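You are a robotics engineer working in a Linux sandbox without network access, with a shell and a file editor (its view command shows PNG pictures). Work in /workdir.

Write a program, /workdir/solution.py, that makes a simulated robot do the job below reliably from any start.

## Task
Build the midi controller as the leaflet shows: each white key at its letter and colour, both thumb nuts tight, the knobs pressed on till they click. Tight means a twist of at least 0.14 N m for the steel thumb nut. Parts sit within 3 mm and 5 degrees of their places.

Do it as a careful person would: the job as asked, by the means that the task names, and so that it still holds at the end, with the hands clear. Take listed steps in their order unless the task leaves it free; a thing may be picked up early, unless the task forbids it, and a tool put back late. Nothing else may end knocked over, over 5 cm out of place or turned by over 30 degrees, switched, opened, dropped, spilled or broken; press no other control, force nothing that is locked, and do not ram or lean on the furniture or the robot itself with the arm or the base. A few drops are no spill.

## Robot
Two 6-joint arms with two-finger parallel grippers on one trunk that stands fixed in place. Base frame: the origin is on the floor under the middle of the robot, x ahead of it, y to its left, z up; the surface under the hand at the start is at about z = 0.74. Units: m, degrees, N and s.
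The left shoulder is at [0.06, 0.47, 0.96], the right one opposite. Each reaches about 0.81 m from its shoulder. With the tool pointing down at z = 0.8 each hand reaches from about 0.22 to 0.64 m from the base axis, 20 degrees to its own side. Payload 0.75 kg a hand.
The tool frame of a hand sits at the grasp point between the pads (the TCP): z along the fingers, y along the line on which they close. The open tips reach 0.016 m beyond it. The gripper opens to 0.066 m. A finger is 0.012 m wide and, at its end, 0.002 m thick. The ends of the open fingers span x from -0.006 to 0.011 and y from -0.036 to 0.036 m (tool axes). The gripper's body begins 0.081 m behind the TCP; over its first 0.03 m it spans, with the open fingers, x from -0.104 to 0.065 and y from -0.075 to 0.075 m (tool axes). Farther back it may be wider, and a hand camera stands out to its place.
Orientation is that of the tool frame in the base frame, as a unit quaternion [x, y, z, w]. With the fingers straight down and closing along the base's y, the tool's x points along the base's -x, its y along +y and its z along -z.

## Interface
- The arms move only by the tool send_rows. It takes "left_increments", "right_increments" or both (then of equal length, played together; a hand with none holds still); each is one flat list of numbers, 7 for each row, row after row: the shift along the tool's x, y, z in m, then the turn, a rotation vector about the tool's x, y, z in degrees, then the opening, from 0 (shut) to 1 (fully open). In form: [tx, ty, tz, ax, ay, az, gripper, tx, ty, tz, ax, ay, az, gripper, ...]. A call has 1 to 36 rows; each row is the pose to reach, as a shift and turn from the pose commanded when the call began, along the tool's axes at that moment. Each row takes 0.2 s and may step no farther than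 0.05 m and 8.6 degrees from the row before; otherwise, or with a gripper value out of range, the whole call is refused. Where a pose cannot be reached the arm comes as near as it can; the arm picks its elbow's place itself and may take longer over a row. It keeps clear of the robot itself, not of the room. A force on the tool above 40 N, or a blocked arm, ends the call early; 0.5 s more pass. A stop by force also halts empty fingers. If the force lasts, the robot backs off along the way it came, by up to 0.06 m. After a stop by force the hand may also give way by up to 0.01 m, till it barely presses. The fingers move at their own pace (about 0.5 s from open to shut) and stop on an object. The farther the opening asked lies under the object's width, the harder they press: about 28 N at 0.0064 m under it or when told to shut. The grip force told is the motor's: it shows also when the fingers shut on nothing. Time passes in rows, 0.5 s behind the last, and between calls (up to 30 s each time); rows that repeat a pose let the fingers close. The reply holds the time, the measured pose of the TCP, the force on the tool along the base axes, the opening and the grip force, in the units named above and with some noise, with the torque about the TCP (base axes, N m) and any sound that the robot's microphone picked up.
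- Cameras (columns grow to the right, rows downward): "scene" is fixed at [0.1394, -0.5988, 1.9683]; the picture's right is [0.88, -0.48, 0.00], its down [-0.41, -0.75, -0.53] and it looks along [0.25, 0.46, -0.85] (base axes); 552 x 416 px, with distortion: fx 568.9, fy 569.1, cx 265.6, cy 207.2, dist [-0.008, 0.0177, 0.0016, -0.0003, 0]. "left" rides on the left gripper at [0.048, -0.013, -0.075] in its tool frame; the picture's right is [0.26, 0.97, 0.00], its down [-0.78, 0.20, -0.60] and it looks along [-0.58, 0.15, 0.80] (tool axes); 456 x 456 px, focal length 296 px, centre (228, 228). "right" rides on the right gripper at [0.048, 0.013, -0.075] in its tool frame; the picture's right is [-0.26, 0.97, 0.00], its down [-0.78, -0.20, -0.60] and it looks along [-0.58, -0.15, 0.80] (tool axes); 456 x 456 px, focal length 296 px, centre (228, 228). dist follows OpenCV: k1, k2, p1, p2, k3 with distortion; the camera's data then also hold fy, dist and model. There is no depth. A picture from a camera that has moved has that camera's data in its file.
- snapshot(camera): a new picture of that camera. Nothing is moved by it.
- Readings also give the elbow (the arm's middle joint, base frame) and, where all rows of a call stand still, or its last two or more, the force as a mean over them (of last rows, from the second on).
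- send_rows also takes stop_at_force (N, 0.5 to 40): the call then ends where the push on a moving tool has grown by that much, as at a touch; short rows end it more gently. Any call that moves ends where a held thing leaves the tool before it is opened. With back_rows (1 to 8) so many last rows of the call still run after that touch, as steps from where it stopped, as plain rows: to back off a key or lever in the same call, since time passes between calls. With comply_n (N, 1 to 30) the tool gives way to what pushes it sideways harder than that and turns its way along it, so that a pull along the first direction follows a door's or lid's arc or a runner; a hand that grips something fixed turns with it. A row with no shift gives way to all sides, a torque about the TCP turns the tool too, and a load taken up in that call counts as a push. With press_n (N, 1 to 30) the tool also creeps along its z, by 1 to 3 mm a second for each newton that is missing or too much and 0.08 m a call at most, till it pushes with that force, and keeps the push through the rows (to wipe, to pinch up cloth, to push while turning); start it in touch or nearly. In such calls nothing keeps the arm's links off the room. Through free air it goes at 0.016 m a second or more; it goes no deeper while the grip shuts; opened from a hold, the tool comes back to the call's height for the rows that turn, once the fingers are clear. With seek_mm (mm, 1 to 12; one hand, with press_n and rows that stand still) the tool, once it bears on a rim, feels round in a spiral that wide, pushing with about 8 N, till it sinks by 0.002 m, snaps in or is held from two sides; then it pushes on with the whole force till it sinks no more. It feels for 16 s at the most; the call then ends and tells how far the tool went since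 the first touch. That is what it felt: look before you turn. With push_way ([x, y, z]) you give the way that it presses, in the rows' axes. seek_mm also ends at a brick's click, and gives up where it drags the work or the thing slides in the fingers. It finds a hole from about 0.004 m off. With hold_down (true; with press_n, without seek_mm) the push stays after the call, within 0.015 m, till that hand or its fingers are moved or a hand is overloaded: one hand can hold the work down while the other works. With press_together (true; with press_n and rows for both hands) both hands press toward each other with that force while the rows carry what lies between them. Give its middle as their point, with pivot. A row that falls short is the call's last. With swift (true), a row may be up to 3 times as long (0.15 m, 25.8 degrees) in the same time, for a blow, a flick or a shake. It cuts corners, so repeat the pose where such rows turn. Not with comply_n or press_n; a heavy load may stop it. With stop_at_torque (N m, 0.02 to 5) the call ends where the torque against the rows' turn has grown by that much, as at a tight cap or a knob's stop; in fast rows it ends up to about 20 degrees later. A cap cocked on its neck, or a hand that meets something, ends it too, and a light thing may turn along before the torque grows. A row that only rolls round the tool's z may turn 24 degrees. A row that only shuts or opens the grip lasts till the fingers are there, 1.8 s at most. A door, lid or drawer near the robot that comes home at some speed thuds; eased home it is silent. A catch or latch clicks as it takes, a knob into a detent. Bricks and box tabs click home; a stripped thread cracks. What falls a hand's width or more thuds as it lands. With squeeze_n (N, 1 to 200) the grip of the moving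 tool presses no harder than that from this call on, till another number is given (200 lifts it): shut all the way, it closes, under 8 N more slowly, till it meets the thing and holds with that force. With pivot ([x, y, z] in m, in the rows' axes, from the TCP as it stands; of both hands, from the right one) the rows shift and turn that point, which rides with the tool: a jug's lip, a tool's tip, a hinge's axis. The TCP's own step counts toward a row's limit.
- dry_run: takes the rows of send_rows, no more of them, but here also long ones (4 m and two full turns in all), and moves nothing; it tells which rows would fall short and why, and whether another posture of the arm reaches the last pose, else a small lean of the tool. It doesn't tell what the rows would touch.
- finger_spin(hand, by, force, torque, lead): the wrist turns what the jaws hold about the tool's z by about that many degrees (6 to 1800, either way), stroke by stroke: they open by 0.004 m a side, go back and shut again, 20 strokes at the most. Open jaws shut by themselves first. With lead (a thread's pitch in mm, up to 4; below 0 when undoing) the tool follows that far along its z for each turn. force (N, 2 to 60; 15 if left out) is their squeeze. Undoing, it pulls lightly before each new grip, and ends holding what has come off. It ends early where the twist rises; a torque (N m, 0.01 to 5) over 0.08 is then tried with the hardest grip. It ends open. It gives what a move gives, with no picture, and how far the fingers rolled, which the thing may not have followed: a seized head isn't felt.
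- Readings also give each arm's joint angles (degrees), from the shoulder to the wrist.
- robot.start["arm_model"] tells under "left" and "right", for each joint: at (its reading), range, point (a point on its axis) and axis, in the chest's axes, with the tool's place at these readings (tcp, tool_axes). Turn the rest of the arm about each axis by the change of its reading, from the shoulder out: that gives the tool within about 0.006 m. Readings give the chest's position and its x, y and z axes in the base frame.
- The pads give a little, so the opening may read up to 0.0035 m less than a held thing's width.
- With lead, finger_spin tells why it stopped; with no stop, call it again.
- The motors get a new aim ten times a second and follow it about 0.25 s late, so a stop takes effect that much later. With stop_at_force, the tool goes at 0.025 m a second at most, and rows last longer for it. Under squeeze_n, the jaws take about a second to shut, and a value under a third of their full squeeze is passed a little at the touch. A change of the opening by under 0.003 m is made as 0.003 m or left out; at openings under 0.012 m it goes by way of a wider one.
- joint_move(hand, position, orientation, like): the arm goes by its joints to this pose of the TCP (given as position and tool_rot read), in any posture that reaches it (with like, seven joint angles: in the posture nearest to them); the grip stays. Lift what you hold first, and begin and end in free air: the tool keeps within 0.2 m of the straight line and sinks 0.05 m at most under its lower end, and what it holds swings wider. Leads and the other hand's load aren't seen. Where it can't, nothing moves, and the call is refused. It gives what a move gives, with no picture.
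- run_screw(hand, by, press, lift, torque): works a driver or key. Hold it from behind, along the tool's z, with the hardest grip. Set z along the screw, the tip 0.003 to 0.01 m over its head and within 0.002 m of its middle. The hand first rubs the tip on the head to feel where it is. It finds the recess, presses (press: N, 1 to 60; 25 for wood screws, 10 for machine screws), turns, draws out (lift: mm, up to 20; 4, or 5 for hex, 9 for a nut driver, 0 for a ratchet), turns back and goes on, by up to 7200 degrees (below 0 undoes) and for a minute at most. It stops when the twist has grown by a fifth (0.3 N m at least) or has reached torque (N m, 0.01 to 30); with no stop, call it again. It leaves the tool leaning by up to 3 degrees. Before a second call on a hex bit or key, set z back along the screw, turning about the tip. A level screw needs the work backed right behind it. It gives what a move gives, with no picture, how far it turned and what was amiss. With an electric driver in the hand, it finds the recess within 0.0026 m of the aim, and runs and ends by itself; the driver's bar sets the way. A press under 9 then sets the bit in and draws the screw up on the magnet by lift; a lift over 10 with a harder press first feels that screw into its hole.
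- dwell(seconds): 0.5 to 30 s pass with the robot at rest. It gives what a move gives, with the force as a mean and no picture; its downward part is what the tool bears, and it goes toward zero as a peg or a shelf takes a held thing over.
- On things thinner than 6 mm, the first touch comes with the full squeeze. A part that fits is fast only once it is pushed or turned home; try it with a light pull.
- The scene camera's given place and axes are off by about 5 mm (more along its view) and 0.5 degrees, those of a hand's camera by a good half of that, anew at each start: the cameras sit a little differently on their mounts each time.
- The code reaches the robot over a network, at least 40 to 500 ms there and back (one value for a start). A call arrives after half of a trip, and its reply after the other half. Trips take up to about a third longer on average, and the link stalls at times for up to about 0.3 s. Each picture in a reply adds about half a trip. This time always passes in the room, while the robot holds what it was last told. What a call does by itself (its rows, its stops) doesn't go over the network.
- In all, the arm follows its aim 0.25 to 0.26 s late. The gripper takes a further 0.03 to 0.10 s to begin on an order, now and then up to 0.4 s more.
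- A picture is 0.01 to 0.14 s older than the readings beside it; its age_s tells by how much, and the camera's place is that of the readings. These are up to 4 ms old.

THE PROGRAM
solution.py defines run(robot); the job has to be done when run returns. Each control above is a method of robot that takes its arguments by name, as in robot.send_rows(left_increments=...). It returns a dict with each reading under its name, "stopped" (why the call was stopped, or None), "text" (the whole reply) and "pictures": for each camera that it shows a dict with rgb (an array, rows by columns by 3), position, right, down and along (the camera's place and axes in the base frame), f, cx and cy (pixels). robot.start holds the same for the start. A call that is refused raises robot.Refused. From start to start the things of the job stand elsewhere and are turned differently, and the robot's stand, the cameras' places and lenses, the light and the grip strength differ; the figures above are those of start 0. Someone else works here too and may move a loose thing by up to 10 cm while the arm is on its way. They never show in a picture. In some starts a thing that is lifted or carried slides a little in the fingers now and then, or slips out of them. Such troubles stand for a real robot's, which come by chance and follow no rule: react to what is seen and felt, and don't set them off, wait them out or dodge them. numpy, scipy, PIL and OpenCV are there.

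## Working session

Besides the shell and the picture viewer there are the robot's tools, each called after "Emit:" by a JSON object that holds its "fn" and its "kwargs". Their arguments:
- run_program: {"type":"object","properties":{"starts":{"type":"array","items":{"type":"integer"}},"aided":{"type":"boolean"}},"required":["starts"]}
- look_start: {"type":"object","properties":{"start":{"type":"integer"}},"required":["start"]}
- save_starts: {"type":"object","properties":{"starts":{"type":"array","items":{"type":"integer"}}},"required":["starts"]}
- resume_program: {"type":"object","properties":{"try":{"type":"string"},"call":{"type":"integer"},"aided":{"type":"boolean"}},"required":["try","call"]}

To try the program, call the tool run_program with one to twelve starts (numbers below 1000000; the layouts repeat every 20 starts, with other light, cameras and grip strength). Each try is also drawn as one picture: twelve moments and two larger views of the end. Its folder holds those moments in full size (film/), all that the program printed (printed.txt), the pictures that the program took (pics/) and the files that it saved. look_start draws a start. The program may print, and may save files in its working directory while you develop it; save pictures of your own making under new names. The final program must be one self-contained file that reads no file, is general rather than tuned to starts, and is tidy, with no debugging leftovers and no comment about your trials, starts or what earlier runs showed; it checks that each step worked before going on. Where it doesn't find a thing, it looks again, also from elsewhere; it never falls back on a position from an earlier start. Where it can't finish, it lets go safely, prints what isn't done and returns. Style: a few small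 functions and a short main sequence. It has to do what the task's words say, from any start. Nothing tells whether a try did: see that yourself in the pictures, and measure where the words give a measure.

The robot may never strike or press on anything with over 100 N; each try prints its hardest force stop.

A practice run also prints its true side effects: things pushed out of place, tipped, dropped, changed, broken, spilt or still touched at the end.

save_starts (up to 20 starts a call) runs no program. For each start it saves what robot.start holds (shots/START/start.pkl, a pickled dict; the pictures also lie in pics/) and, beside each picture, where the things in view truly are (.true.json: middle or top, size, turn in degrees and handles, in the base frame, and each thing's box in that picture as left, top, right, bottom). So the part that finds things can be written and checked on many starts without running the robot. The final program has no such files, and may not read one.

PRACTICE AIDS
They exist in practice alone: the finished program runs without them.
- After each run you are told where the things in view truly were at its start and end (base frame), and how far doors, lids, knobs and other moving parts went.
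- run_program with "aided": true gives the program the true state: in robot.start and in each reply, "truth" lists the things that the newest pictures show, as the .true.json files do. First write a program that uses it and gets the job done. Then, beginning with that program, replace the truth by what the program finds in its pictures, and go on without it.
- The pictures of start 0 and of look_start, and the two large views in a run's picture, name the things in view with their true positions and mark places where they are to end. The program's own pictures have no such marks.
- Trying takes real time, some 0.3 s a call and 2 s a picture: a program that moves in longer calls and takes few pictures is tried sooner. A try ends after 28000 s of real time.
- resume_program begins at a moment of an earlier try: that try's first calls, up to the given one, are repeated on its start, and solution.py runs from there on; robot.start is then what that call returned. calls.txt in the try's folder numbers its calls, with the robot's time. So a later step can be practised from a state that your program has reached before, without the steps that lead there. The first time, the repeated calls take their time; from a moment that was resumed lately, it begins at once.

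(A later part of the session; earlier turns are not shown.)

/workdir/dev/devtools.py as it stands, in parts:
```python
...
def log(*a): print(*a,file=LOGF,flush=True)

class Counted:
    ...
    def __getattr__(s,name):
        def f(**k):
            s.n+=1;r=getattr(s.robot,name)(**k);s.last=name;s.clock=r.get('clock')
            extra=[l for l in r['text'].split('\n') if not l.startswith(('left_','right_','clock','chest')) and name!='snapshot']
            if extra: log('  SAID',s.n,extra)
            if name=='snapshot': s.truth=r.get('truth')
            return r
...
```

```bash
cd /workdir; sed -i "s/and name!='snapshot'\]/and name!='snapshot' and 'joints allow' not in l]/" dev/devtools.py; for s in 0 1 2 3 5 7 11; do sed -i -E '/SAID [0-9]+ \["(left|right) joints allow[^"]*"\]$/d; s/"(left|right) joints allow[^"]*", //; s/array//g; s/np.float64//g' runs/024_start$s/log.txt; done
cat > dev/lg.sh <<'E'
#!/bin/bash
# lg.sh run from to
sed -n "/$2/,/$3/p" /workdir/runs/$1/log.txt | sed -E 's/array//g; s/np.float64//g; s/ +/ /g; s/\[ /[/g' | cut -c1-${5:-140} | head -${4:-60}
E
chmod +x dev/lg.sh; dev/lg.sh 024_start2 "MOVE E key" "STUCK" 50; grep -c "MISHAP" runs/024_start*/log.txt;  grep "MISHAP" runs/024_start*/log.txt | cut -c6-130
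```

```text
MOVE E key left (-48, 0, 9.5) 36 1 None t 360.6
 part E key 0.98 0.98 129 [-0.1 -0.75 0.62 -0.2 0.31 0.07]
 shot 16 fetch E key
settle 0 [-0.31 -0.95 0.09 -0.24 -0.95 0.17]
 grip 21.5 [-0.83 -0.85 1.41 0.18 0.14 -0.24]
 held 0.93 80 [1.34 0.33 -0.34 -0.37 1.24 0.26] w 21.5
 case 0.75 452 [0.14 -0.07 -0.16 0.06 0.2 0.18]
 miss [-1.25 3.55 16.82 -1.22 4.23 15.63]
 shot 17 hover E key
settle 3 [0.02 -0.04 -0.57 0.02 0.09 -0.8 ]
 held 0.95 81 [0.08 -0.01 -0.41 -0.1 1.09 0.09] w 21.5
 case 0.73 379 [0.02 -0.19 -0.06 0.02 0.07 -0.02]
MISHAP the E key cannot be put in as it is held
 held 0.96 81 [-0.01 -0.03 0.07 -0. -0.11 0.02] w 21.5
settle 0 [-1.66 1.68 -2.47 -1.63 1.68 -2.52]
 part E key 0.98 0.98 125 [-0.59 1.98 -0.13 -0.27 -0.01 0.11]
 shot 18 down E key
MOVE E key left (-48, 0, 9.5) 36 1 None t 400.7
 part E key 0.98 0.98 131 [-0.22 0.06 -0.19 -0.2 -0. 0. ]
 shot 19 fetch E key
settle 2 [-0.45 0.69 -0.24 -0.46 0.69 -0.3 ]
 grip 21.5 [-0.61 -0.74 0.91 0.17 -0. -0.26]
 held 0.91 78 [0.66 0.26 0.22 -0.44 1.18 0.28] w 21.5
 case 0.75 460 [-0.11 0.07 0.11 -0.03 -0.1 0.02]
 miss [-2.12 0.09 16.04 -2.08 1.12 15.25]
 shot 20 hover E key
settle 5 [0.31 0.74 -0.17 0.31 0.7 0.17]
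 held 0.94 81 [-0.01 0.02 -0.11 -0.15 0.5 0.1 ] w 21.5
 case 0.73 382 [0.08 0.03 -0.42 0.06 0.07 -0.02]
MISHAP the E key cannot be put in as it is held
 held 0.91 78 [-0.05 -0. 0.12 -0.03 -0.3 0.04] w 21.5
settle 0 [-1.68 1.72 -2.08 -1.63 1.72 -2.18]
 part E key 0.98 0.98 127 [-0.62 2.16 -0.29 -0.31 -0.09 0.31]
 shot 21 down E key
STUCK the E key would not go in
runs/024_start0/log.txt:0
runs/024_start1/log.txt:3
runs/024_start11/log.txt:5
runs/024_start2/log.txt:3
runs/024_start3/log.txt:5
runs/024_start5/log.txt:2
runs/024_start7/log.txt:1
024_start1/log.txt:MISHAP stopped in row 11 (right hand): the held thing left the tool; the commanded pose is now the measure
024_start1/log.txt:MISHAP the G key does not go down
024_start1/log.txt:MISHAP the G key does not go down
024_start11/log.txt:MISHAP the left thumb nut does not go down
024_start11/log.txt:MISHAP stopped in row 6 (left hand): the held thing left the tool; the commanded pose is now the measured
024_start11/log.txt:MISHAP stopped in row 6 (left hand): the held thing left the tool; the commanded pose is now the measured
024_start11/log.txt:MISHAP stopped in row 6 (right hand): the held thing left the tool; the commanded pose is now the measure
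024_start11/log.txt:MISHAP stopped in row 6 (right hand): the held thing left the tool; the commanded pose is now the measure
024_start2/log.txt:MISHAP the E key cannot be put in as it is held
024_start2/log.txt:MISHAP the E key cannot be put in as it is held
024_start2/log.txt:MISHAP the fingers missed
024_start3/log.txt:MISHAP stopped in row 5 (right hand): the held thing left the tool; the commanded pose is now the measured
024_start3/log.txt:MISHAP stopped in row 6 (right hand): the held thing left the tool; the commanded pose is now the measured
024_start3/log.txt:MISHAP stopped in row 6 (right hand): the held thing left the tool; the commanded pose is now the measured
024_start3/log.txt:MISHAP the orange knob does not go down
024_start3/log.txt:MISHAP the orange knob does not go down
024_start5/log.txt:MISHAP the F# key cannot be put in as it is held
024_start5/log.txt:MISHAP stopped in row 5 (left hand): the held thing left the tool; the commanded pose is now the measured 
024_start7/log.txt:MISHAP the G key cannot be put in as it is held
```

```bash
cd /workdir; dev/lg.sh 024_start3 "MOVE control" "STUCK the right" 90 200; grep -B3 -A12 "left the tool" runs/024_start5/log.txt | cut -c1-150 | tail -15
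```

```text
MOVE control rail right (-15, 0, 2) -30 1 None t 238.6
 part control rail 0.76 0.76 148 [-1.71 -0.42 -0.03 -1.09 -0.02 0.19]
 shot 1 fetch control rail
settle 0 [0.28 -0.63 -0.5 0.28 -0.67 -0.57]
 grip 45.2 [1.73 1.01 0.76 -0.22 0.39 -0.07]
 held 0.71 113 [-0.72 -0.13 -0.84 0.11 0.19 0.07] w 45.2
 case 0.92 128 [0.78 0.82 -0.12 0.04 0.1 -0.04]
 miss [-0.74 -3.26 21.74 -0.7 -3.24 24.99]
 shot 2 hover control rail
settle 3 [-0.05 -0.49 -0.76 -0.12 -0.48 -0.59]
 held 0.72 116 [-0.08 0. 0.19 -0.07 -0.14 -0.06] w 45.2
 case 0.95 88 [0.09 -0.68 -0.69 -0.07 -0.07 -0.06]
 miss [-0.33 -0.25 -0.55 0.31 -0.3 -0.86]
 shot 3 hover control rail
 sink [0.04 0.86 1.42 -0.14 0.87 0.44] [1.6 2.1 2. ]
 sink [-0.41 0.64 1.92 0.12 0.6 1.42] [0.2 0.5 2.6]
 held 0.65 104 [-0.01 0.05 -0.07 -0. -0.03 -0.06] w 45.2
 end [-0.42 0.83 2.2 0.31 0.77 1.64] drop 0.0
 shot 4 end control rail
 case 0.91 172 [-0.39 0.39 0.48 0.06 0.07 0.09]
 seated True 0.76 143 [-0.08 -0.34 0.14 -0.08 -0.08 0.68]
 shot 5 in control rail
CHECKPOINT control rail 152 cpu 58
MOVE left thumb nut right (0, 0, 5) 45 0 None t 268.8
 part left thumb nut 0.64 0.64 47 [-0.03 1.49 0.13 -0.08 0.28 -0. ]
 shot 6 fetch left thumb nut
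settle 0 [-0.73 -0.21 -0.68 -0.67 -0.29 -0.71]
 grip 19.6 [0.14 1.27 -0.51 -0.03 0.12 0.08]
 SAID 161 ['stopped in row 5 (right hand): the held thing left the tool; the commanded pose is now the measured one']
MISHAP stopped in row 5 (right hand): the held thing left the tool; the commanded pose is now the measured one
spot left thumb nut 0.84 (([717.81, -183.1 , 748.08]), ([-0.24, 0.97, 0.09]))
STUCK there is no way to bring the left thumb nut to its place
CHECKPOINT stuck left thumb nut 171 cpu 62
MOVE right thumb nut right (0, 0, 5) 10 0 None t 303.0
 part right thumb nut 0.91 0.91 54 [0.85 0.25 0.09 -0.05 -0.06 -0. ]
 shot 7 fetch right thumb nut
settle 0 [0.01 -0.18 -0.16 -0.09 -0.26 -0.18]
 grip 19.4 [0.12 0.34 0.36 -0.18 0.14 -0.21]
 held 0.92 35 [-0.08 -0.01 -0.05 0.01 0.18 -0. ] w 19.4
 case 0.73 168 [0.16 -1.24 1.44 -0.11 -0.05 -0.03]
 miss [-1.88 -0.27 21.65]
 shot 8 hover right thumb nut
settle 1 [0.46 -0.26 0.24]
 held 0.87 34 [0.12 0. -0.18 0.02 0.12 -0. ] w 19.4
 case 0.65 116 [0.14 -0.48 -0.62 0.1 -0.06 -0.03]
 miss [0.44 0. 0.82]
 shot 9 hover right thumb nut
 sink [0.61 -0.02 1.84] [1.4 0.5 4.2]
 sink [-0.39 1.33 1.75] [-2. -1.3 5. ]
 held 0.91 35 [-0.14 0.01 -0.15 0.01 -0.11 -0. ] w 19.2
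 end [-0.05 1.12 1.8 ] drop 2.800000000000068
 shot 10 end right thumb nut
 case 0.75 225 [-0.25 0.34 0.67 -0.06 0.07 -0.05]
 seated True 0.92 54 [-0.53 -0.1 4.82]
 shot 11 in right thumb nut
CHECKPOINT right thumb nut 193 cpu 63
STROKE right 19 [0. -0. -1.] [29.86 53.15 49.98 3.43 79.4 -158.98] [29.86 53.15 49.98 3.43 79.4 21.02]
 case 0.79 333 [0.33 1.09 -1.57 -0.08 -0.26 -0.09]
 at [-1.01 0. 10.28]
 stroke 0 19.6 [[0.05, 0.07, 0.09, 0.1, 0.11, 0.07], [-0.33, -0.24, -0.47, -0.39, -0.28, -0.45]] [0.79 -1.02 10.16] [0.2 0.3 0.5]
 at [-0.09 -0.77 9.96]
 stroke 1 18.5 [[0.12, 0.1, 0.11, 0.09, 0.1, 0.07], [-0.67, -0.3, -0.49, -0.45, -0.44, -0.5]] [0.81 -1.5 9.48] [-4.2 -2.1 0.9]
 case 0.73 192 [-0.08 -1.31 0.21 -0.08 0.12 0.16]
 nut 0.96 [-0.04 0.08 3.79]
 shot 12 turn 1
 at [1.26 -0.4 8.9 ]
 stroke 2 18.5 [[0.05, 0.05, 0.06, 0.08, 0.06, 0.1], [-0.41, -0.58, -0.59, -0.6, -0.34, -0.36]] [0.94 -0.95 8.66] [2.6 0.6 0.8]
 at [0.29 -0.61 9.33]
 stroke 3 18.5 [[0.06, 0.11, 0.12, 0.07, 0.07, 0.04], [-0.7, -0.42, -0.69, -0.62, -0.76, -0.42]] [1.16 -1.11 8.78] [6.1 2.6 2.5]
 case 0.72 182 [-0.17 -0.8 -0.26 0.09 -0.1 -0.45]
 nut 0.91 [0.01 0.14 3.07]
 shot 13 turn 3
 at [0.86 0.24 8.08]
 stroke 4 18.5 [[0.11, 0.12, 0.05, 0.09, 0.06, 0.1], [-0.76, -0.44, -0.35, -0.45, -0.34, -0.36]] [1.34 -0.5 8.61] [3.2 1.6 0.3]
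 at [-0.54 0.32 9.25]
 stroke 5 18.5 [[0.07, 0.08, 0.09, 0.11, 0.09, 0.05], [-0.48, -0.31, -0.66, -0.7, -0.57, -0.45]] [1.72 -1.63 8.75] [0.6 -0.2 0.8]
 case 0.72 189 [-0.15 -1.73 0.26 -0.11 0.03 -0.35]
 nut 0.9 [0.06 0.14 2.15]
 shot 14 turn 5
 at [1.27 0.52 7.56]
 stroke 6 18.5 [[0.07, 0.1, 0.11, 0.08, 0.07, 0.13], [-0.44, -0.66, -0.41, -0.75, -0.71, -0.75]] [1.93 -0.98 7.63] [2.2 1.2 0.6]
 at [1.3 0.44 9.28]
 stroke 7 18.5 [[0.06, 0.09, 0.07, 0.1, 0.14, 0.14], [-0.4, -0.26, -0.54, -0.66, -0.88, -0.86]] [1.98 -1.39 9.11] [-5.5 -2.9 0. ]
 case 0.72 187 [1.11 -1.13 -0.21 0. -0.08 -0.46]
 nut 0.9 [0.15 0.15 1.35]
 shot 15 turn 7
 at [-0.1 0.1 9.23]
 stroke 8 18.5 [[0.07, 0.07, 0.08, 0.04, 0.1, 0.09], [-0.46, -0.54, -0.14, -0.65, -0.36, -0.55]] [1.27 -1.5 9.02] [-3.2 -1.5 0.4]
 at [0.89 -0.39 10.16]
 stroke 9 18.5 [[0.09, 0.12, 0.13, 0.06, 0.11, 0.11], [-0.54, -0.38, -0.42, -0.68, -0.53, -0.59]] [1.3 -1.35 9.57] [-0.5 -0.7 2.1]
  grip 10.0 [ 0.26  1.22  0.86  0.11  0.06 -0.07]
  SAID 622 ['stopped in row 5 (left hand): the held thing left the tool; the commanded pose is now the measured one']
MISHAP stopped in row 5 (left hand): the held thing left the tool; the commanded pose is now the measured one
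spot F# key 0.73 (([366.83,  41.65, 750.18]), ([-0.08,  0.02,  1.  ]))
MOVE F# key left (-3, 0, 17.5) 12 1 None t 888.5
  part F# key 0.72 0.83 96 [-0.08  0.25 -1.29  0.33  0.29 -0.34]
  shot 72 fetch F# key
settle 0 [0.8  0.51 0.51 0.8  0.51 0.46]
  grip 10.0 [ 0.46  1.08  1.44 -0.1   0.05 -0.13]
  held 0.81 51 [-0.32  0.36  0.66 -0.11  0.17  0.16] w 10.0
  case 0.81 676 [ 0.24  0.5   0.55 -0.07 -0.   -0.02]
  miss [ 0.77  1.46 18.65  0.77  1.59 18.65]
  shot 73 hover F# key
settle 3 [-0.    0.43  0.08 -0.01  0.2   0.01]
  held 0.86 55 [-0.04  0.11  0.27  0.03 -0.    0.  ] w 10.0
```

```bash
cd /workdir && ls src dev && wc -l src/*.py && cat src/a_geometry.py src/c_kinematics.py src/d_kit.py
```

```text
dev:
a1.py
a2.py
a3.py
a4.py
a5.py
a6.py
b1.pkl
b1.py
b2.py
b3.py
b4.py
b5.py
b6.py
b7.py
b8.py
b9.py
base.py
bench0.pkl
bench1.pkl
bench2.pkl
bench3.pkl
bench6.pkl
bench8.pkl
c1.py
c2.py
c3.py
c4.py
c5.py
c6.py
c7.py
c8.py
cal.pkl
casem.py
d1.py
d2.py
d3.py
d4.py
d5.py
d6.py
devtools.py
ds.py
e1.py
e2.py
e3.py
e4.py
e5.py
e6.py
ed.py
exp.py
fake.py
jm.py
kin.py
lg.sh
lib.py
m1.py
m2.py
m3.py
m4.py
mk.sh
mkr.sh
mont.py
p1.py
plot.py
q1.py
q2.py
res.py
sh.py
state.py
state1.py
state2.py
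truth.pkl
x1.py
x2.py
x3.py
x4.py
x5.py
x6.py
x7.py
x8.py
x9.py

src:
a_geometry.py
b_vision.py
c_kinematics.py
d_kit.py
e_arm.py
f_find.py
g_bench.py
h_hands.py
h_hands2.py
i_job.py
   82 src/a_geometry.py
  236 src/b_vision.py
   39 src/c_kinematics.py
  170 src/d_kit.py
  206 src/e_arm.py
  265 src/f_find.py
  166 src/g_bench.py
  215 src/h_hands.py
   79 src/h_hands2.py
   97 src/i_job.py
 1555 total
"""Builds the MIDI controller from its kit. Lengths are in mm, angles in degrees, poses are 4x4 matrices."""
import functools
import itertools

import cv2
import numpy as np
from scipy.optimize import least_squares
from scipy.spatial import ConvexHull
from scipy.spatial.transform import Rotation

# ---------------------------------------------------------------- geometry


def pose(rot=None, at=(0, 0, 0)):
    T = np.eye(4)
    T[:3, 3] = at
    if rot is not None:
        T[:3, :3] = rot
    return T


def shift(x=0, y=0, z=0):
    return pose(at=(x, y, z))


def turn(axis, angle):
    i, j = {'x': (1, 2), 'y': (2, 0), 'z': (0, 1)}[axis]
    T = np.eye(4)
    T[i, i] = T[j, j] = np.cos(np.radians(angle))
    T[j, i] = np.sin(np.radians(angle))
    T[i, j] = -T[j, i]
    return T


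def inv(T):
    return pose(T[:3, :3].T, -T[:3, :3].T @ T[:3, 3])


def apply(T, points):
    return np.asarray(points, float) @ T[:3, :3].T + T[:3, 3]


def step(x):
    """The pose for a shift and a rotation vector."""
    return pose(Rotation.from_rotvec(x[3:], degrees=True).as_matrix(), x[:3])


def gap(A, B):
    """Shift and rotation vector that lead from A to B, in A's axes."""
    D = inv(A) @ B
    return np.r_[D[:3, 3], Rotation.from_matrix(D[:3, :3]).as_rotvec(degrees=True)]


def norm(v):
    return np.linalg.norm(v, axis=-1)


def unit(v):
    return np.asarray(v, float) / np.maximum(norm(v), 1e-9)[..., None]


def heading(T):
    return np.degrees(np.arctan2(T[1, 0], T[0, 0]))


def wrap(angle):
    return (angle + 180) % 360 - 180


def rect(x0, x1, y0, y1):
    return [(x0, y0), (x1, y0), (x1, y1), (x0, y1)]


def circle(x, y, radius, n=16):
    a = np.arange(n) * 2 * np.pi / n
    return np.c_[x + radius * np.cos(a), y + radius * np.sin(a)]


def lifted(outline, z):
    return np.c_[outline, np.full(len(outline), z)]


# ---------------------------------------------------------------- arm kinematics

SIGN = {'left': -1, 'right': 1}
UPPER, FORE, HAND, CRANK = 305.86, 300.0, 199.64, 11.227
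DOWN = turn('y', 180)


def shoulder(side):
    return np.array([60.0, -470.0 * SIGN[side], 960.0])


def joint_frames(side, q):
    """The frames behind each of the six joints; the last one is the tool's."""
    s = SIGN[side]
    links = (pose(at=shoulder(side)) @ turn('z', s * q[0]), turn('y', q[1] + CRANK), shift(z=UPPER) @ turn('y', q[2] - CRANK),
             shift(z=FORE) @ turn('z', s * q[3]), turn('y', q[4]), turn('z', s * q[5]) @ shift(z=HAND))
    return list(itertools.accumulate(links, np.matmul))


def forward(side, q):
    return joint_frames(side, q)[-1]


def stretch(side, T):
    return norm(T[:3, 3] - HAND * T[:3, 2] - shoulder(side))


def inverse(side, T):
    wrist = T[:3, 3] - HAND * T[:3, 2] - shoulder(side)
    d = np.clip(norm(wrist), 50, UPPER + FORE - 0.5)
    bend = np.degrees(np.arccos((d * d - UPPER ** 2 - FORE ** 2) / (2 * UPPER * FORE)))
    up = np.degrees(np.arctan2(norm(wrist[:2]), wrist[2]) - np.arccos((d * d + UPPER ** 2 - FORE ** 2) / (2 * UPPER * d)))
    azimuth = np.degrees(np.arctan2(wrist[1], wrist[0]))
    R = inv(turn('z', azimuth) @ turn('y', up + bend)) @ T
    a, b, c = np.degrees([np.arctan2(R[1, 2], R[0, 2]), np.arccos(np.clip(R[2, 2], -1, 1)), np.arctan2(R[2, 1], -R[2, 0])])
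    s = SIGN[side]
    return np.array([s * azimuth, up - CRANK, bend + CRANK, s * a, b, s * c])


# ---------------------------------------------------------------- the kit
# A part's origin is the middle of its underside, x runs along it. The case's x runs from its letters to its hinge pins.

MAT_Z, TABLE_Z = 749.0, 740.0
BRIGHT, DARK, RED = (1, 1, 1), (-1, -1, -1), (1, -0.5, -0.5)
PITCH, HINGE_X, HOLE_X, KEY_BED, HINGE_TIP = 23.5, 59.55, 61.95, 19.5, 39.0
STUD_X, STUD_Y, STUD_TIP, CHEEK_TOP = 55.55, 106.5, 60.5, 39.5
# letter: label colour, the label's hue against the mat, and the two sides of the key's shank
WHITE_KEYS = {'C': ((200, 50, 50), (1.10, 0.02), -1.65, 11.05), 'D': ((235, 130, 45), (0.62, -0.52), -6.33, 6.33),
              'E': ((235, 200, 55), (0.27, -0.80), -11.05, 1.65), 'F': ((80, 170, 70), (-0.40, -0.42), -0.95, 11.05),
              'G': ((50, 165, 165), (-0.52, 0.12), -4.34, 7.67), 'A': ((60, 100, 190), (-0.20, 0.56), -7.67, 4.34),
              'B': ((150, 70, 185), (0.52, 0.70), -11.05, 0.95), 'high C': ((230, 100, 150), (0.64, 0.28), -11.05, 11.05)}
BLACK_KEYS = {'C#': 72.83, 'D#': 44.65, 'F#': 3.36, 'G#': -23.5, 'A#': -50.36}
SHAFTS, SHAFT_Y, RAIL_TOP, SHAFT_TIP = {'orange': -66.3, 'green': -26.3}, 2.2, 9.5, 23.0


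def label_y(letter):
    return (3.5 - list(WHITE_KEYS).index(letter)) * PITCH


def case_shape():
    s = Shape()
    for side in (-1, 1):
        s.block(rect(-87.1, 78.05, 95.2 * side, 117.8 * side), 0, 38.9)
        s.block(circle(STUD_X, STUD_Y * side, 2.5, 6), 38, STUD_TIP)
        top = lifted([(-87.1, 95.4 * side), (-87.1, 117.65 * side), (78.05, 117.65 * side), (78.05, 95.4 * side)][::-side], 38.9)
        for i in range(4):
            s.edge(top[i], top[(i + 1) % 4], (1, -0.8, -0.2) if i < 3 else (1, 0, -0.5), 4)
    for x0, x1, z, contrast in ((-60.35, -48.5, 19.55, RED), (2.55, 12.45, 19.55, RED), (51.6, 67.2, 19.4, BRIGHT)):
        s.block(rect(x0, x1, -94.45, 94.45), 0, z)
        s.loop(rect(x0, x1, -94.45, 94.45), z, contrast)
    for x0, x1, z in ((69.3, 78.5, 38.7), (-87.4, -74.9, 19.0), (-87, 78, 9.0), (-36, -34.1, 12.8), (-10.9, -9, 12.8)):
        s.block(rect(x0, x1, -94.45, 94.45), 0, z)
    for letter, (colour, _, _, _) in WHITE_KEYS.items():
        s.loop(rect(-85.65, -75.65, label_y(letter) - 6, label_y(letter) + 6), 19.0, np.array(colour) - 0.7 * np.mean(colour))
    return s


def white_key_shape(letter):
    colour, _, y0, y1 = WHITE_KEYS[letter]
    s = Shape()
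    s.block(rect(-69.9, -25.1, -11.05, 11.05), 0, 15)
    s.block(rect(-30, 69.9, y0, y1), 0, 15)
    outline = list(dict.fromkeys([(-69.9, -11.05), (-25.1, -11.05), (-25.1, y0), (69.9, y0), (69.9, y1), (-25.1, y1), (-25.1, 11.05), (-69.9, 11.05)]))
    top = lifted(outline, 15)
    for a, b in zip(top, np.roll(top, -1, 0)):
        s.edge(a, b, BRIGHT, 2.5 if a[1] == b[1] else 1.5)
    s.walls(outline, 0, 15, 6)
    s.loop(rect(-63, -53, -6, 6), 15, np.array(colour) - 230, 2)
    s.loop(circle(HOLE_X, (y0 + y1) / 2, 2.58, 12), 15, DARK)
    return s


def black_key_shape():
    s = Shape()
    s.block(rect(-46.8, 46.8, -5.8, 5.8), 0, 14.8)
    s.block(rect(-45.3, 8.8, -4.9, 4.9), 10, 24.8)
    s.loop(rect(-46.8, 46.8, -5.8, 5.8), 14.8)
    s.loop(rect(-45.3, 8.8, -4.9, 4.9), 24.8)
    s.walls(rect(-46.8, 46.8, -5.8, 5.8), 0, 14.8, 2.5)
    for x, y in rect(-45.3, 8.8, -4.9, 4.9):
        s.edge((x, y, 14.8), (x, y, 24.8))
    s.loop(circle(38.9, 0, 2.58, 12), 14.8, DARK)
    return s


def strip_shape():
    s = Shape()
    s.block(rect(-94, 94, -10, 10), 0, 2.6)
    s.block(rect(-92, 92, -7, 7), 1, 5.5)
    s.loop(rect(-94, 94, -10, 10), 2.6, (-1, 0.6, -0.4), 3)
    s.loop(rect(-92, 92, -7, 7), 5.5, (1, -0.3, 0.7), 3)
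    for x in np.arange(-6, 7) * 14.1:
        s.hull(np.r_[lifted(circle(x, 0, 5.2, 6), 5.4), lifted(circle(x, 0, 3.7, 6), 8.7)])
        s.loop(circle(x, 0, 3.85, 10), 8.75, BRIGHT)
    return s


def rail_shape():
    s = Shape()
    s.block(rect(-118, 118, -23, 23), 0, RAIL_TOP)
    s.loop(rect(-118, 118, -23, 23), RAIL_TOP, (-1, 0, 1))
    s.walls(rect(-118, 118, -23, 23), 0, RAIL_TOP, 8)
    s.loop(rect(12.25, 78.35, -4.2, 15.85), RAIL_TOP, spacing=1.5)
    for x in (-STUD_Y, STUD_Y):
        s.loop(circle(x, 0, 3.28, 14), RAIL_TOP, DARK)
    for x in SHAFTS.values():
        s.block(circle(x, SHAFT_Y, 2.76, 8), RAIL_TOP - 1, SHAFT_TIP)
        s.loop(circle(x, SHAFT_Y, 2.76, 8), SHAFT_TIP - 0.3)
    return s


def round_shape(drums, holes):
    s = Shape()
    for radius, z0, z1 in drums:
        s.drum(radius, z0, z1)
    for z in holes:
        s.loop(circle(0, 0, 3.1, 16)[::1 if z else -1], z, DARK)
    return s


@functools.cache
def assembly(parts):
    """The case with these parts in their seats."""
    s = case_shape()
    for part in parts:
        s.join(part.shape, part.seat)
    return s


CASE = case_shape()
# The ways that a long (False) or a round (True) part can lie, each with its odds.
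RESTS = {False: [([np.eye(4)], 1), ([turn('x', 22), turn('x', -22)], 0.95), ([turn('x', a) for a in (90, -90, 180)], 0.75)],
         True: [([np.eye(4)], 1.2), ([turn('x', 180)] + [turn('z', a) @ turn('y', 90) for a in range(0, 180, 30)], 1.1)]}


class Grip:
    """The tool in a part's frame: closing along y on width, pitched toward +x, the fingers' lowest corners at the height of tips."""

    def __init__(self, tips, width, pitch, flip, cost=0.0):
        self.T = shift(*tips) @ shift(z=5 * abs(np.sin(np.radians(pitch)))) @ turn('y', -pitch) @ turn('z', 180 * flip) @ DOWN @ shift(-2.4, 0, -16.5)
        self.width, self.cost = width, cost + (pitch / 35) ** 2
        self.pitch, self.flip, self.tips = pitch, flip, tips  # DEV


class Part:
    """seat is the part's place in the case and T where it is now, if that is known. holes go over pins that begin entry above the
    seat, and it may be let go up to drop above it. Each of sites is a place to grip: the fingertips, the width and a cost."""

    def __init__(self, name, kind, shape, colour, seat, holes, entry, drop, sites):
        self.name, self.kind, self.shape, self.colour, self.seat = name, kind, shape, colour, seat
        self.holes, self.entry, self.drop = lifted(holes, 0), entry, drop
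        self.round, self.proud = kind in ('nut', 'knob'), {'nut': 3.8, 'knob': 4.0}.get(kind, 0)
        self.turns = [turn('z', angle) for angle in range(0, 360, 15 if self.round else 360)]
        self.grips = [Grip(tips, width, pitch, flip, cost + 0.3 * (flip == self.round))
                      for tips, width, cost in sites for pitch in range(0 if self.round else -48, 52, 6 - self.round) for flip in (0, 1)]
        self.corners = np.vstack(shape.corners)
        self.middle = (self.corners.min(0) + self.corners.max(0)) / 2
        spots = np.random.default_rng(0).uniform(self.corners.min(0), self.corners.max(0), (400, 3))
        self.inside = spots[shape.contains(spots, -0.9)][:60]
        self.T, self.seated, self.done, self.absent = None, False, False, []


def white_key(letter):
    _, _, y0, y1 = WHITE_KEYS[letter]
    sites = [((x, 0, 9.5), 22.1, cost) for x, cost in ((-60, 0.4), (-48, 0.1), (-35, 0))]
    sites += [((x, (y0 + y1) / 2, 9.5), y1 - y0, cost) for x, cost in ((-12, 0.1), (15, 0.2), (45, 0.5))]
    return Part(letter + ' key', 'white', white_key_shape(letter), 'white', shift(HINGE_X - HOLE_X, label_y(letter), KEY_BED),
                [(HOLE_X, (y0 + y1) / 2), (-20, 0)], HINGE_TIP - KEY_BED, 12, sites)


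def kit():
    """The parts in the leaflet's order."""
    across = turn('z', -90)
    rail = shift(STUD_X, 0, CHEEK_TOP) @ across
    parts = [Part('contact strip', 'strip', strip_shape(), 'strip', shift(-22.5, 0, 10.7) @ across, [(-60, 0), (60, 0)], CHEEK_TOP - 10.7, 4,
                  [((x, 0, 1.3), 20, (x / 50) ** 2) for x in range(-60, 61, 20)])]
    parts += [white_key(letter) for letter in WHITE_KEYS]
    parts += [Part(name + ' key', 'black', black_key_shape(), 'black', shift(HINGE_X - 38.9, y, KEY_BED), [(38.9, 0), (-30, 0)], HINGE_TIP - KEY_BED, 4,
                   [((x, 0, 17.5), 9.8, cost) for x, cost in ((-36, 0.3), (-20, 0.1), (-3, 0))] + [((25, 0, 5), 11.6, 0.3)])
              for name, y in BLACK_KEYS.items()]
    parts += [Part('control rail', 'rail', rail_shape(), 'blue', rail, [(-STUD_Y, 0), (STUD_Y, 0)], STUD_TIP - CHEEK_TOP, 6,
                   [((x, 0, 2), 46, (x / 45) ** 2) for x in range(-75, 76, 15)])]
    parts += [Part(side + ' thumb nut', 'nut', round_shape([(7, 0, 5), (10, 5, 16)], (0, 16)), 'steel', rail @ shift(STUD_Y * SIGN[side], 0, RAIL_TOP),
                   [(0, 0)], STUD_TIP - CHEEK_TOP - RAIL_TOP, 4, [((0, 0, 5), 20, 0)]) for side in SIGN]
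    parts += [Part(colour + ' knob', 'knob', round_shape([(9, 0, 17)], (0,)), colour, rail @ shift(x, SHAFT_Y, RAIL_TOP + 3),
                   [(0, 0)], SHAFT_TIP - RAIL_TOP - 3, 4, [((0, 0, 5), 18, 0)]) for colour, x in SHAFTS.items()]
    return parts
```

```bash
cd /workdir && cat src/e_arm.py src/g_bench.py
```

```text
# ---------------------------------------------------------------- the arms

# How far the joints' zero points, the camera's mount and the arm's base may be from their nominal values.
ERROR_SPREAD = np.array([0.01, 1, 1, 4, 2, 3, 2, 2, 5, 0.3, 0.3, 0.3, 30, 30, 2, 0.5, 0.5, 6])
JOINT_LOW, JOINT_HIGH = np.array([-120, -60, -30, -85, 8, -170]), np.array([120, 100, 150, 85, 118, 170])
FULL_OPENING, FULL_STRETCH = 66.0, 598.0


class Stuck(Exception):
    """The job cannot go on."""


class Mishap(Exception):
    """A step did not go as planned."""


def vector(values):
    return [float(v) for v in np.ravel(values)]


def reading_pose(reply, side):
    return pose(Rotation.from_quat(reply[side + '_tool_rot']).as_matrix(), np.array(reply[side + '_position']) * 1000)


def camera_pose(picture):
    axes = np.array([picture['right'], picture['down'], picture['along']]).T
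    return pose(Rotation.from_matrix(axes).as_matrix(), np.array(picture['position']) * 1000)


def friction(q):
    """Where the joints come to rest against their aims: a droop under gravity, give or take the friction."""
    out = (UPPER * np.sin(np.radians(q[1] + CRANK)) + FORE * np.sin(np.radians(q[1] + q[2]))) / 580
    return np.array([0, 1.35 * out, 0.4, 0, 0, 0]), np.array([0.3, 0.3 + 0.5 * out, 0.35, 0.1, 0.1, 0.25])


class Arm:
    """One arm. Poses are true ones: the readings are corrected by what calibration has found."""

    def __init__(self, robot, side):
        self.robot, self.side = robot, side
        self.nominal_mount = shift(48.2, 12.75 * SIGN[side], -74.6) @ turn('z', 14.85 * SIGN[side] - 90) @ turn('x', 36.68) @ turn('z', 180)
        self.camera_bias = (camera_pose(robot.start['pictures'][side]) - reading_pose(robot.start, side) @ self.nominal_mount)[:3, 3]
        self.base, self.mount, self.zero = self.corrections(np.zeros(18))
        self.margin, self.mat_colour = 14, np.array([85.0, 90.0, 73.0])
        self.grip, self.held, self.in_hand, self.width, self.parked = FULL_OPENING, None, None, None, False
        self.note(robot.start, lost=True)

    def corrections(self, error):
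        at = pose(at=shoulder(self.side))
        return at @ step(error[12:]) @ inv(at), self.nominal_mount @ step(error[6:12]), error[:6]

    def note(self, reply, lost=False):
        self.reply, read = reply, reading_pose(reply, self.side)
        self.q = inverse(self.side, read)
        self.opening = reply[self.side + '_gripper_width'] * 1000
        self.force = np.array(reply[self.side + '_contact_force'])
        trace(self, 'reply', self.q)  # DEV
        if lost or reply.get('stopped'):
            self.commanded, self.planned, self.synced = read, self.q, False
        if reply.get('stopped') and not lost:
            raise Mishap(reply['stopped'])

    def tool(self, q=None):
        return self.base @ forward(self.side, (self.q if q is None else q) + self.zero)

    def joints(self, T):
        return inverse(self.side, inv(self.base) @ T) - self.zero

    def reaches(self, T, spare=0):
        q, T = self.joints(T), inv(self.base) @ T
        return (stretch(self.side, T) < FULL_STRETCH - spare and (q > JOINT_LOW).all() and (q < JOINT_HIGH).all()
                and (T[0, 3] > 400 or not TRUNK.contains(apply(T, hand_shape(30).skin), 8).any()))

    def send(self, aims, **options):
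        """Plays joint aims as rows."""
        for k in range(0, len(aims), 16):
            poses = [forward(self.side, q) for q in aims[k:k + 16]]
            rows = [np.r_[gap(self.commanded, T) / (1000, 1000, 1000, 1, 1, 1), self.grip / FULL_OPENING] for T in poses]
            self.commanded = poses[-1]
            self.note(self.robot.send_rows(**{self.side + '_increments': vector(rows)}, **options))

    def aim(self, q):
        """The aim that brings the joints to q from where they were last headed, against droop and friction."""
        droop, drag = friction(q)
        moved = q - self.planned
        self.planned = q
        aim = q - droop + drag * np.sign(moved) * (abs(moved) > 0.02)
        aim[2] = max(aim[2], CRANK + 9)
        return aim

    def follow(self, path, rest=0, **options):
        """Goes through the joint positions of path, in rows short enough for the robot, and stands for rest rows."""
        aims, last = [], inverse(self.side, self.commanded)
        for q in path:
            aim = self.aim(q)
            d = gap(forward(self.side, last), forward(self.side, aim))
            n = int(max(norm(d[:3]) / 42, norm(d[3:]) / 7.8)) + 1
            aims += [last + (aim - last) * (i + 1) / n for i in range(n)]
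            last = aim
        self.send(aims + [last] * rest, **options)

        self.grip = min(opening, FULL_OPENING)
        self.follow([], rest=3)

    def glide(self, T):
        """One joint move to T, which is steadier than rows and makes the commanded pose known again."""
        self.commanded = forward(self.side, self.aim(self.joints(T)))
        self.synced = True
        self.note(self.robot.joint_move(hand=self.side, position=vector(self.commanded[:3, 3] / 1000), like=self.reply[self.side + '_joint angles'],
                                        orientation=vector(Rotation.from_matrix(self.commanded[:3, :3]).as_quat())))

    def settle(self, goal, points, tolerance):
        """Comes down on goal from a short run-up till these points of the tool are over their places. Returns the aim for that."""
        aim = goal
        for attempt in range(12):
            self.glide(self.tool(self.joints(shift(z=12) @ aim) + (0.6, 0, 0, 0, 0, 0)))
            self.glide(aim)
            miss = apply(self.tool(), points) - apply(goal, points)
            if norm(miss * (1, 1, 0.3)).max() < tolerance * (1 + attempt / 10):
                break
            aim = aim @ step(gap(self.tool(), goal) * (0.5 if attempt else 0.9))
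        log('settle', attempt, miss.ravel())  # DEV
        return shift(z=-miss[:, 2].mean()) @ aim

    def line(self, goal, stride=15, start=None):
        start = self.tool(self.planned) if start is None else start
        d = gap(start, goal)
        n = int(max(norm(d[:3]) / stride, norm(d[3:]) / 6)) + 1
        return [self.joints(start @ step(d * (i + 1) / n)) for i in range(n)]

    def raised(self, T, floor):
        """T, lifted till the hand and what it holds are above floor, and drawn in if that is out of reach."""
        points = HAND_POINTS if self.held is None else np.r_[HAND_POINTS, apply(self.in_hand, self.held.corners)]
        T = shift(z=max(0, floor - apply(T, points)[:, 2].min())) @ T
        inward = unit((shoulder(self.side) - T[:3, 3] + HAND * T[:3, 2]) * (1, 1, 0))
        return pose(at=inward * 1.1 * max(0, stretch(self.side, inv(self.base) @ T) - FULL_STRETCH)) @ T

    def travel(self, goal, floor=MAT_Z + 85):
        """Goes up, over at a height that clears the kit, and down to goal."""
        self.parked = False
        if not self.synced:
            self.follow(self.line(self.raised(self.tool(), floor), 30))
            self.glide(self.tool(self.planned))
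        start, end = self.raised(self.tool(self.planned), floor), self.raised(goal, floor)
        a, b = self.joints(start), self.joints(end)
        n = int(abs((b - a) / (3.5, 4, 5, 7, 7, 7.3)).max()) + 1
        over = [self.joints(self.raised(self.tool(a + (b - a) * (i + 1) / n), floor)) for i in range(n)]
        self.follow(self.line(start, 30) + over + self.line(goal, 25, end), rest=2)

    def rise(self, height):
        self.follow(self.line(shift(z=height) @ self.tool(), 8, self.tool()))

    def park(self):
        if not self.parked:
            self.travel(shift(230, -430 * SIGN[self.side], 930) @ DOWN, MAT_Z + 120)
        self.parked = True

    def look(self):
        picture = self.robot.snapshot(camera=self.side)['pictures'][self.side]
        q = inverse(self.side, pose(at=-self.camera_bias) @ camera_pose(picture) @ inv(self.nominal_mount))
        view = View(picture['rgb'], self.tool(q) @ self.mount, finger_mask(self.mount, self.opening, self.margin))
        view.q, view.tool, view.arm = q, self.tool(q), self
        trace(self, 'look', q)  # DEV
        return view


@functools.cache
def hand_shape(opening):
    s = Shape()
    for side in (-1, 1):
        def slab(x0, x1, thickness, z):
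            return lifted(rect(x0, x1, side * opening / 2, side * (opening / 2 + thickness)), z)
        s.hull(np.r_[slab(-2.8, 7.5, 2, 16.5), slab(-24, 20.6, 28, -45)])
        s.hull(np.r_[slab(-24, 28, 28, -45), slab(-32, 32, 42, -81)])
    s.block(rect(-104, 65, -75, 75), -130, -81)
    s.block(rect(30, 68, -35, 35), -90, -73)
    return s


def trunk_shape():
    s = Shape()
    s.block(rect(0, 172, -700, 700), 700, 832)
    for side in SIGN:
        s.block(circle(*shoulder(side)[:2], 112, 8), 830, 870)
    return s


TRUNK = trunk_shape()
HAND_POINTS = np.array([(x, y, -81) for x in (-104, 65) for y in (-75, 75)] + [(x, y, 16) for x in (-3, 8) for y in (-35, 35)])


def viewpoints(arm, target, distance, floor, rolls=range(0, 360, 30)):
    """Poses that show target where the fingers leave the picture free, each with its look's slant from the vertical."""
    ray = arm.mount[:3, :3] @ unit((0, -0.3, 1))
    upright = pose(Rotation.align_vectors([(0, 0, 1)], [ray])[0].as_matrix()) @ pose(at=-arm.mount[:3, 3] - distance * ray)
    found = []
    for slant, azimuth in [(0, 0)] + list(itertools.product((10, 20, 30, 40, 50), range(0, 360, 20))):
        lean = pose(at=target) @ turn('z', azimuth) @ turn('y', slant) @ turn('z', -azimuth)
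        for roll in rolls:
            T = lean @ turn('z', roll) @ DOWN @ upright
            if apply(T, HAND_POINTS)[:, 2].min() > floor and arm.reaches(T, 8):
                found.append((slant, T))
    return found


# ---------------------------------------------------------------- what is known of the table


class Bench:
    def __init__(self, robot):
        self.robot, self.arms, self.parts = robot, [Arm(robot, side) for side in SIGN], kit()
        self.case = self.home = self.ground = None
        self.bare = np.zeros(GRID.shape[:2], bool)

    def others(self, part=None):
        """The case with what is in it, then the parts that lie about, all but this part."""
        parts = [p for p in self.parts if p is not part and all(p is not arm.held for arm in self.arms)]
        return [(assembly(tuple(p for p in parts if p.seated)), self.case)] + [(p.shape, p.T) for p in parts if not p.seated and p.T is not None]

    def clear(self, shape, T, part=None, margin=1.0):
        """Whether the shape at T keeps off the ground and off everything but part."""
        skin = apply(T, shape.skin)
        return ((skin[:, 2] > self.ground[tuple(cells(skin).T)] + margin).all()
                and not any(shape.touches(other, inv(T) @ at, margin) for other, at in self.others(part)))

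    def use(self, arm):
        for other in self.arms:
            if other is not arm:
                other.park()
        return arm

    def nearest_arm(self, point):
        return self.use(min(self.arms, key=lambda arm: norm(apply(arm.base, shoulder(arm.side)) - point)))

    def map(self, views):
        """The plan of the table in these views; notes where it is bare."""
        plan = floor_plan(views, MAT_Z + 10)
        bare = np.where(self.ground == MAT_Z, plan['mat'], plan['table'] & (self.ground > 0))
        self.bare = np.where(plan['seen'], bare, self.bare)
        return plan

    def vacate(self, part):
        """Notes as bare the place that the part leaves, unless it lay on something."""
        corners = apply(part.T, part.corners)
        if corners[:, 2].min() < MAT_Z + 4:
            self.bare |= heights([(part.shape, part.T)], 8) > 0

    def spot(self, part, views, plan):
        found = search(part, views, plan, self.others(part), self.ground)
        log('spot', part.name, round(found.score, 2), None if found.T is None else (found.T[:3, 3], found.T[:3, 2]))  # DEV
        part.T = levelled(part, found.T) if found.score > 0.45 else None

    def survey(self, offset=0):
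        """Looks over the whole table for all the parts that are not in the case."""
        views = []
        for arm in self.arms:
            if self.home is None or arm.margin > 6:
                self.case = self.home = calibrate(self.use(arm), self.home)
            views += survey(self.use(arm), self.home, offset)
        if self.ground is None:
            self.ground = ground_plan(views)
        plan = self.map(views)
        loose = [part for part in self.parts if not part.seated]
        for part in loose:
            part.T = None
        for part in sorted(loose, key=lambda part: -np.ptp(part.corners, axis=0)[0]):
            self.spot(part, views, plan)
        save('survey%d' % offset, dict(case=self.case, views=[pack(v) for v in views]))  # DEV

    def find(self, part):
        """Looks for the part again: near where it was, then all over the table."""
        if part.T is not None:
            last = np.r_[part.T[:2, 3], MAT_Z]
            arm = self.nearest_arm(last)
            views = look_down(arm, last + (20, 0, 0), 300) + look_down(arm, last - (60, 0, 0), 260)
            self.spot(part, views, self.map(views))
        for offset in (25, -25):
            if part.T is None:
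                self.survey(offset)
        if part.T is None:
            raise Stuck(f'the {part.name} is not to be found')


# ---------------------------------------------------------------- choosing grips


def strain(stretches):
    """The cost of reaching this far."""
    return np.where(stretches < FULL_STRETCH - 4, np.maximum(stretches - 545, 0) ** 2 / 1500, np.inf)


def stance(bench, arm, part, tool, width, T, drop=0):
    """The best way to have the tool (in the part's frame) on the part at T, or up to drop over it: the cost and the part's pose."""
    tools = [T @ S @ tool for S in part.turns]
    costs = [strain(stretch(arm.side, inv(arm.base) @ U)) + 8 * U[2, 1] ** 2 + (arm.joints(U)[5] / 400) ** 2 for U in tools]
    for k in np.argsort(costs):
        if np.isfinite(costs[k]) and tools[k][2, 2] < -0.55 and arm.reaches(tools[k]):
            for z in np.arange(0, drop + 0.1, 1.0):
                if bench.clear(hand_shape(round(width + 7)), shift(z=z) @ tools[k], part):
                    return costs[k] + 0.05 * z, shift(z=z) @ T @ part.turns[k]
    return np.inf, None


def holds(bench, part, T, drop=0):
    """The cost of each arm and grip that can hold the part at T."""
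    costs = {(arm, grip): stance(bench, arm, part, grip.T, grip.width, T, drop)[0] + grip.cost / 2 for arm in bench.arms for grip in part.grips}
    return {hold: cost for hold, cost in costs.items() if np.isfinite(cost)}


def free_spots(bench, part):
    """Level poses in which the part would stand on bare, even ground with room round it."""
    taken, (length, width, _) = heights(bench.others(part), 2) > 0, np.ptp(part.corners, axis=0)
    bare = cv2.morphologyEx(bench.bare.astype(np.uint8), cv2.MORPH_CLOSE, np.ones((2, 2), np.uint8)) > 0
    if part.T is not None and abs(part.T[2, 3] - MAT_Z) < 4:
        bare |= heights([(part.shape, part.T)], 4) > 0
    spots = []
    for yaw, z in itertools.product(range(0, 1 if part.round else 360, 15), (MAT_Z, TABLE_Z)):
        room, foot = stencil(length, width + 8, yaw) < 5, stencil(0.7 * length, width, yaw) < 4
        free = cv2.erode((~taken & (bare | (bench.ground < z))).astype(np.uint8), room.astype(np.uint8), borderValue=0)
        free &= cv2.erode((bench.ground == z).astype(np.uint8), foot.astype(np.uint8), borderValue=0)
        free &= cv2.erode((bench.ground <= z).astype(np.uint8), room.astype(np.uint8))
        spots += [shift(x, y, z) @ turn('z', yaw) for x, y in GRID[::4, ::4][free[::4, ::4] > 0]]
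    return np.array(spots).reshape(-1, 4, 4)


def reach_costs(part, spots, options):
    """For each spot, what each of the options (arm and grip, with a cost of its own) would cost there, going by reach alone."""
    costs = []
    for (arm, grip), cost in options.items():
        wrists = np.array([S @ grip.T @ (0, 0, -HAND, 1) for S in part.turns])
        stretches = norm((spots[:, :3] @ wrists.T).transpose(0, 2, 1) - apply(arm.base, shoulder(arm.side))).min(1)
        costs.append(cost + strain(stretches + 6))
    return np.array(costs).T


def stopover(bench, part, stages, liking):
    """A free spot that suits one hold of each stage, and the hold of the first stage for it."""
    spots = free_spots(bench, part)
    if not len(spots) or not all(stages):
        return None
    costs = [reach_costs(part, spots, options) for options in stages]
    total = sum(c.min(1) for c in costs) + liking(spots[:, :3, 3])
    for _ in range(40):
        k = total.argmin()
        if not np.isfinite(total[k]):
            break
        chosen = [next((hold for hold in (list(options)[i] for i in np.argsort(c[k])[:40] if np.isfinite(c[k, i]))
                        if stance(bench, hold[0], part, hold[1].T, hold[1].width + 4, spots[k])[1] is not None), None)
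                  for options, c in zip(stages, costs)]
        if all(chosen):
            return *chosen[0], spots[k]
        total[(norm(spots[:, :3, 3] - spots[k, :3, 3]) < 18) & (spots[:, :3, 0] @ spots[k, :3, 0] > 0.93)] = np.inf
    return None


def plan_move(bench, part):
    """The next move on the part's way to its seat: the arm, the grip, and a spot on the table if it has to change grips there."""
    takes, puts = holds(bench, part, part.T), holds(bench, part, bench.case @ part.seat, part.drop)
    if not puts:
        raise Stuck(f'the place of the {part.name} is out of reach')
    direct = [hold for hold in takes if hold in puts]
    if direct:
        return *min(direct, key=lambda hold: takes[hold] + puts[hold]), None
    return stopover(bench, part, [takes, puts], lambda at: norm(at - bench.case[:3, 3]) / 200)


def plan_aside(bench, part):
    """The move that takes the part out of the way, to one side of the table."""
    return stopover(bench, part, [holds(bench, part, part.T)], lambda at: abs(abs(at[:, 1]) - 370) / 40 + abs(at[:, 0] - 420) / 100)
```

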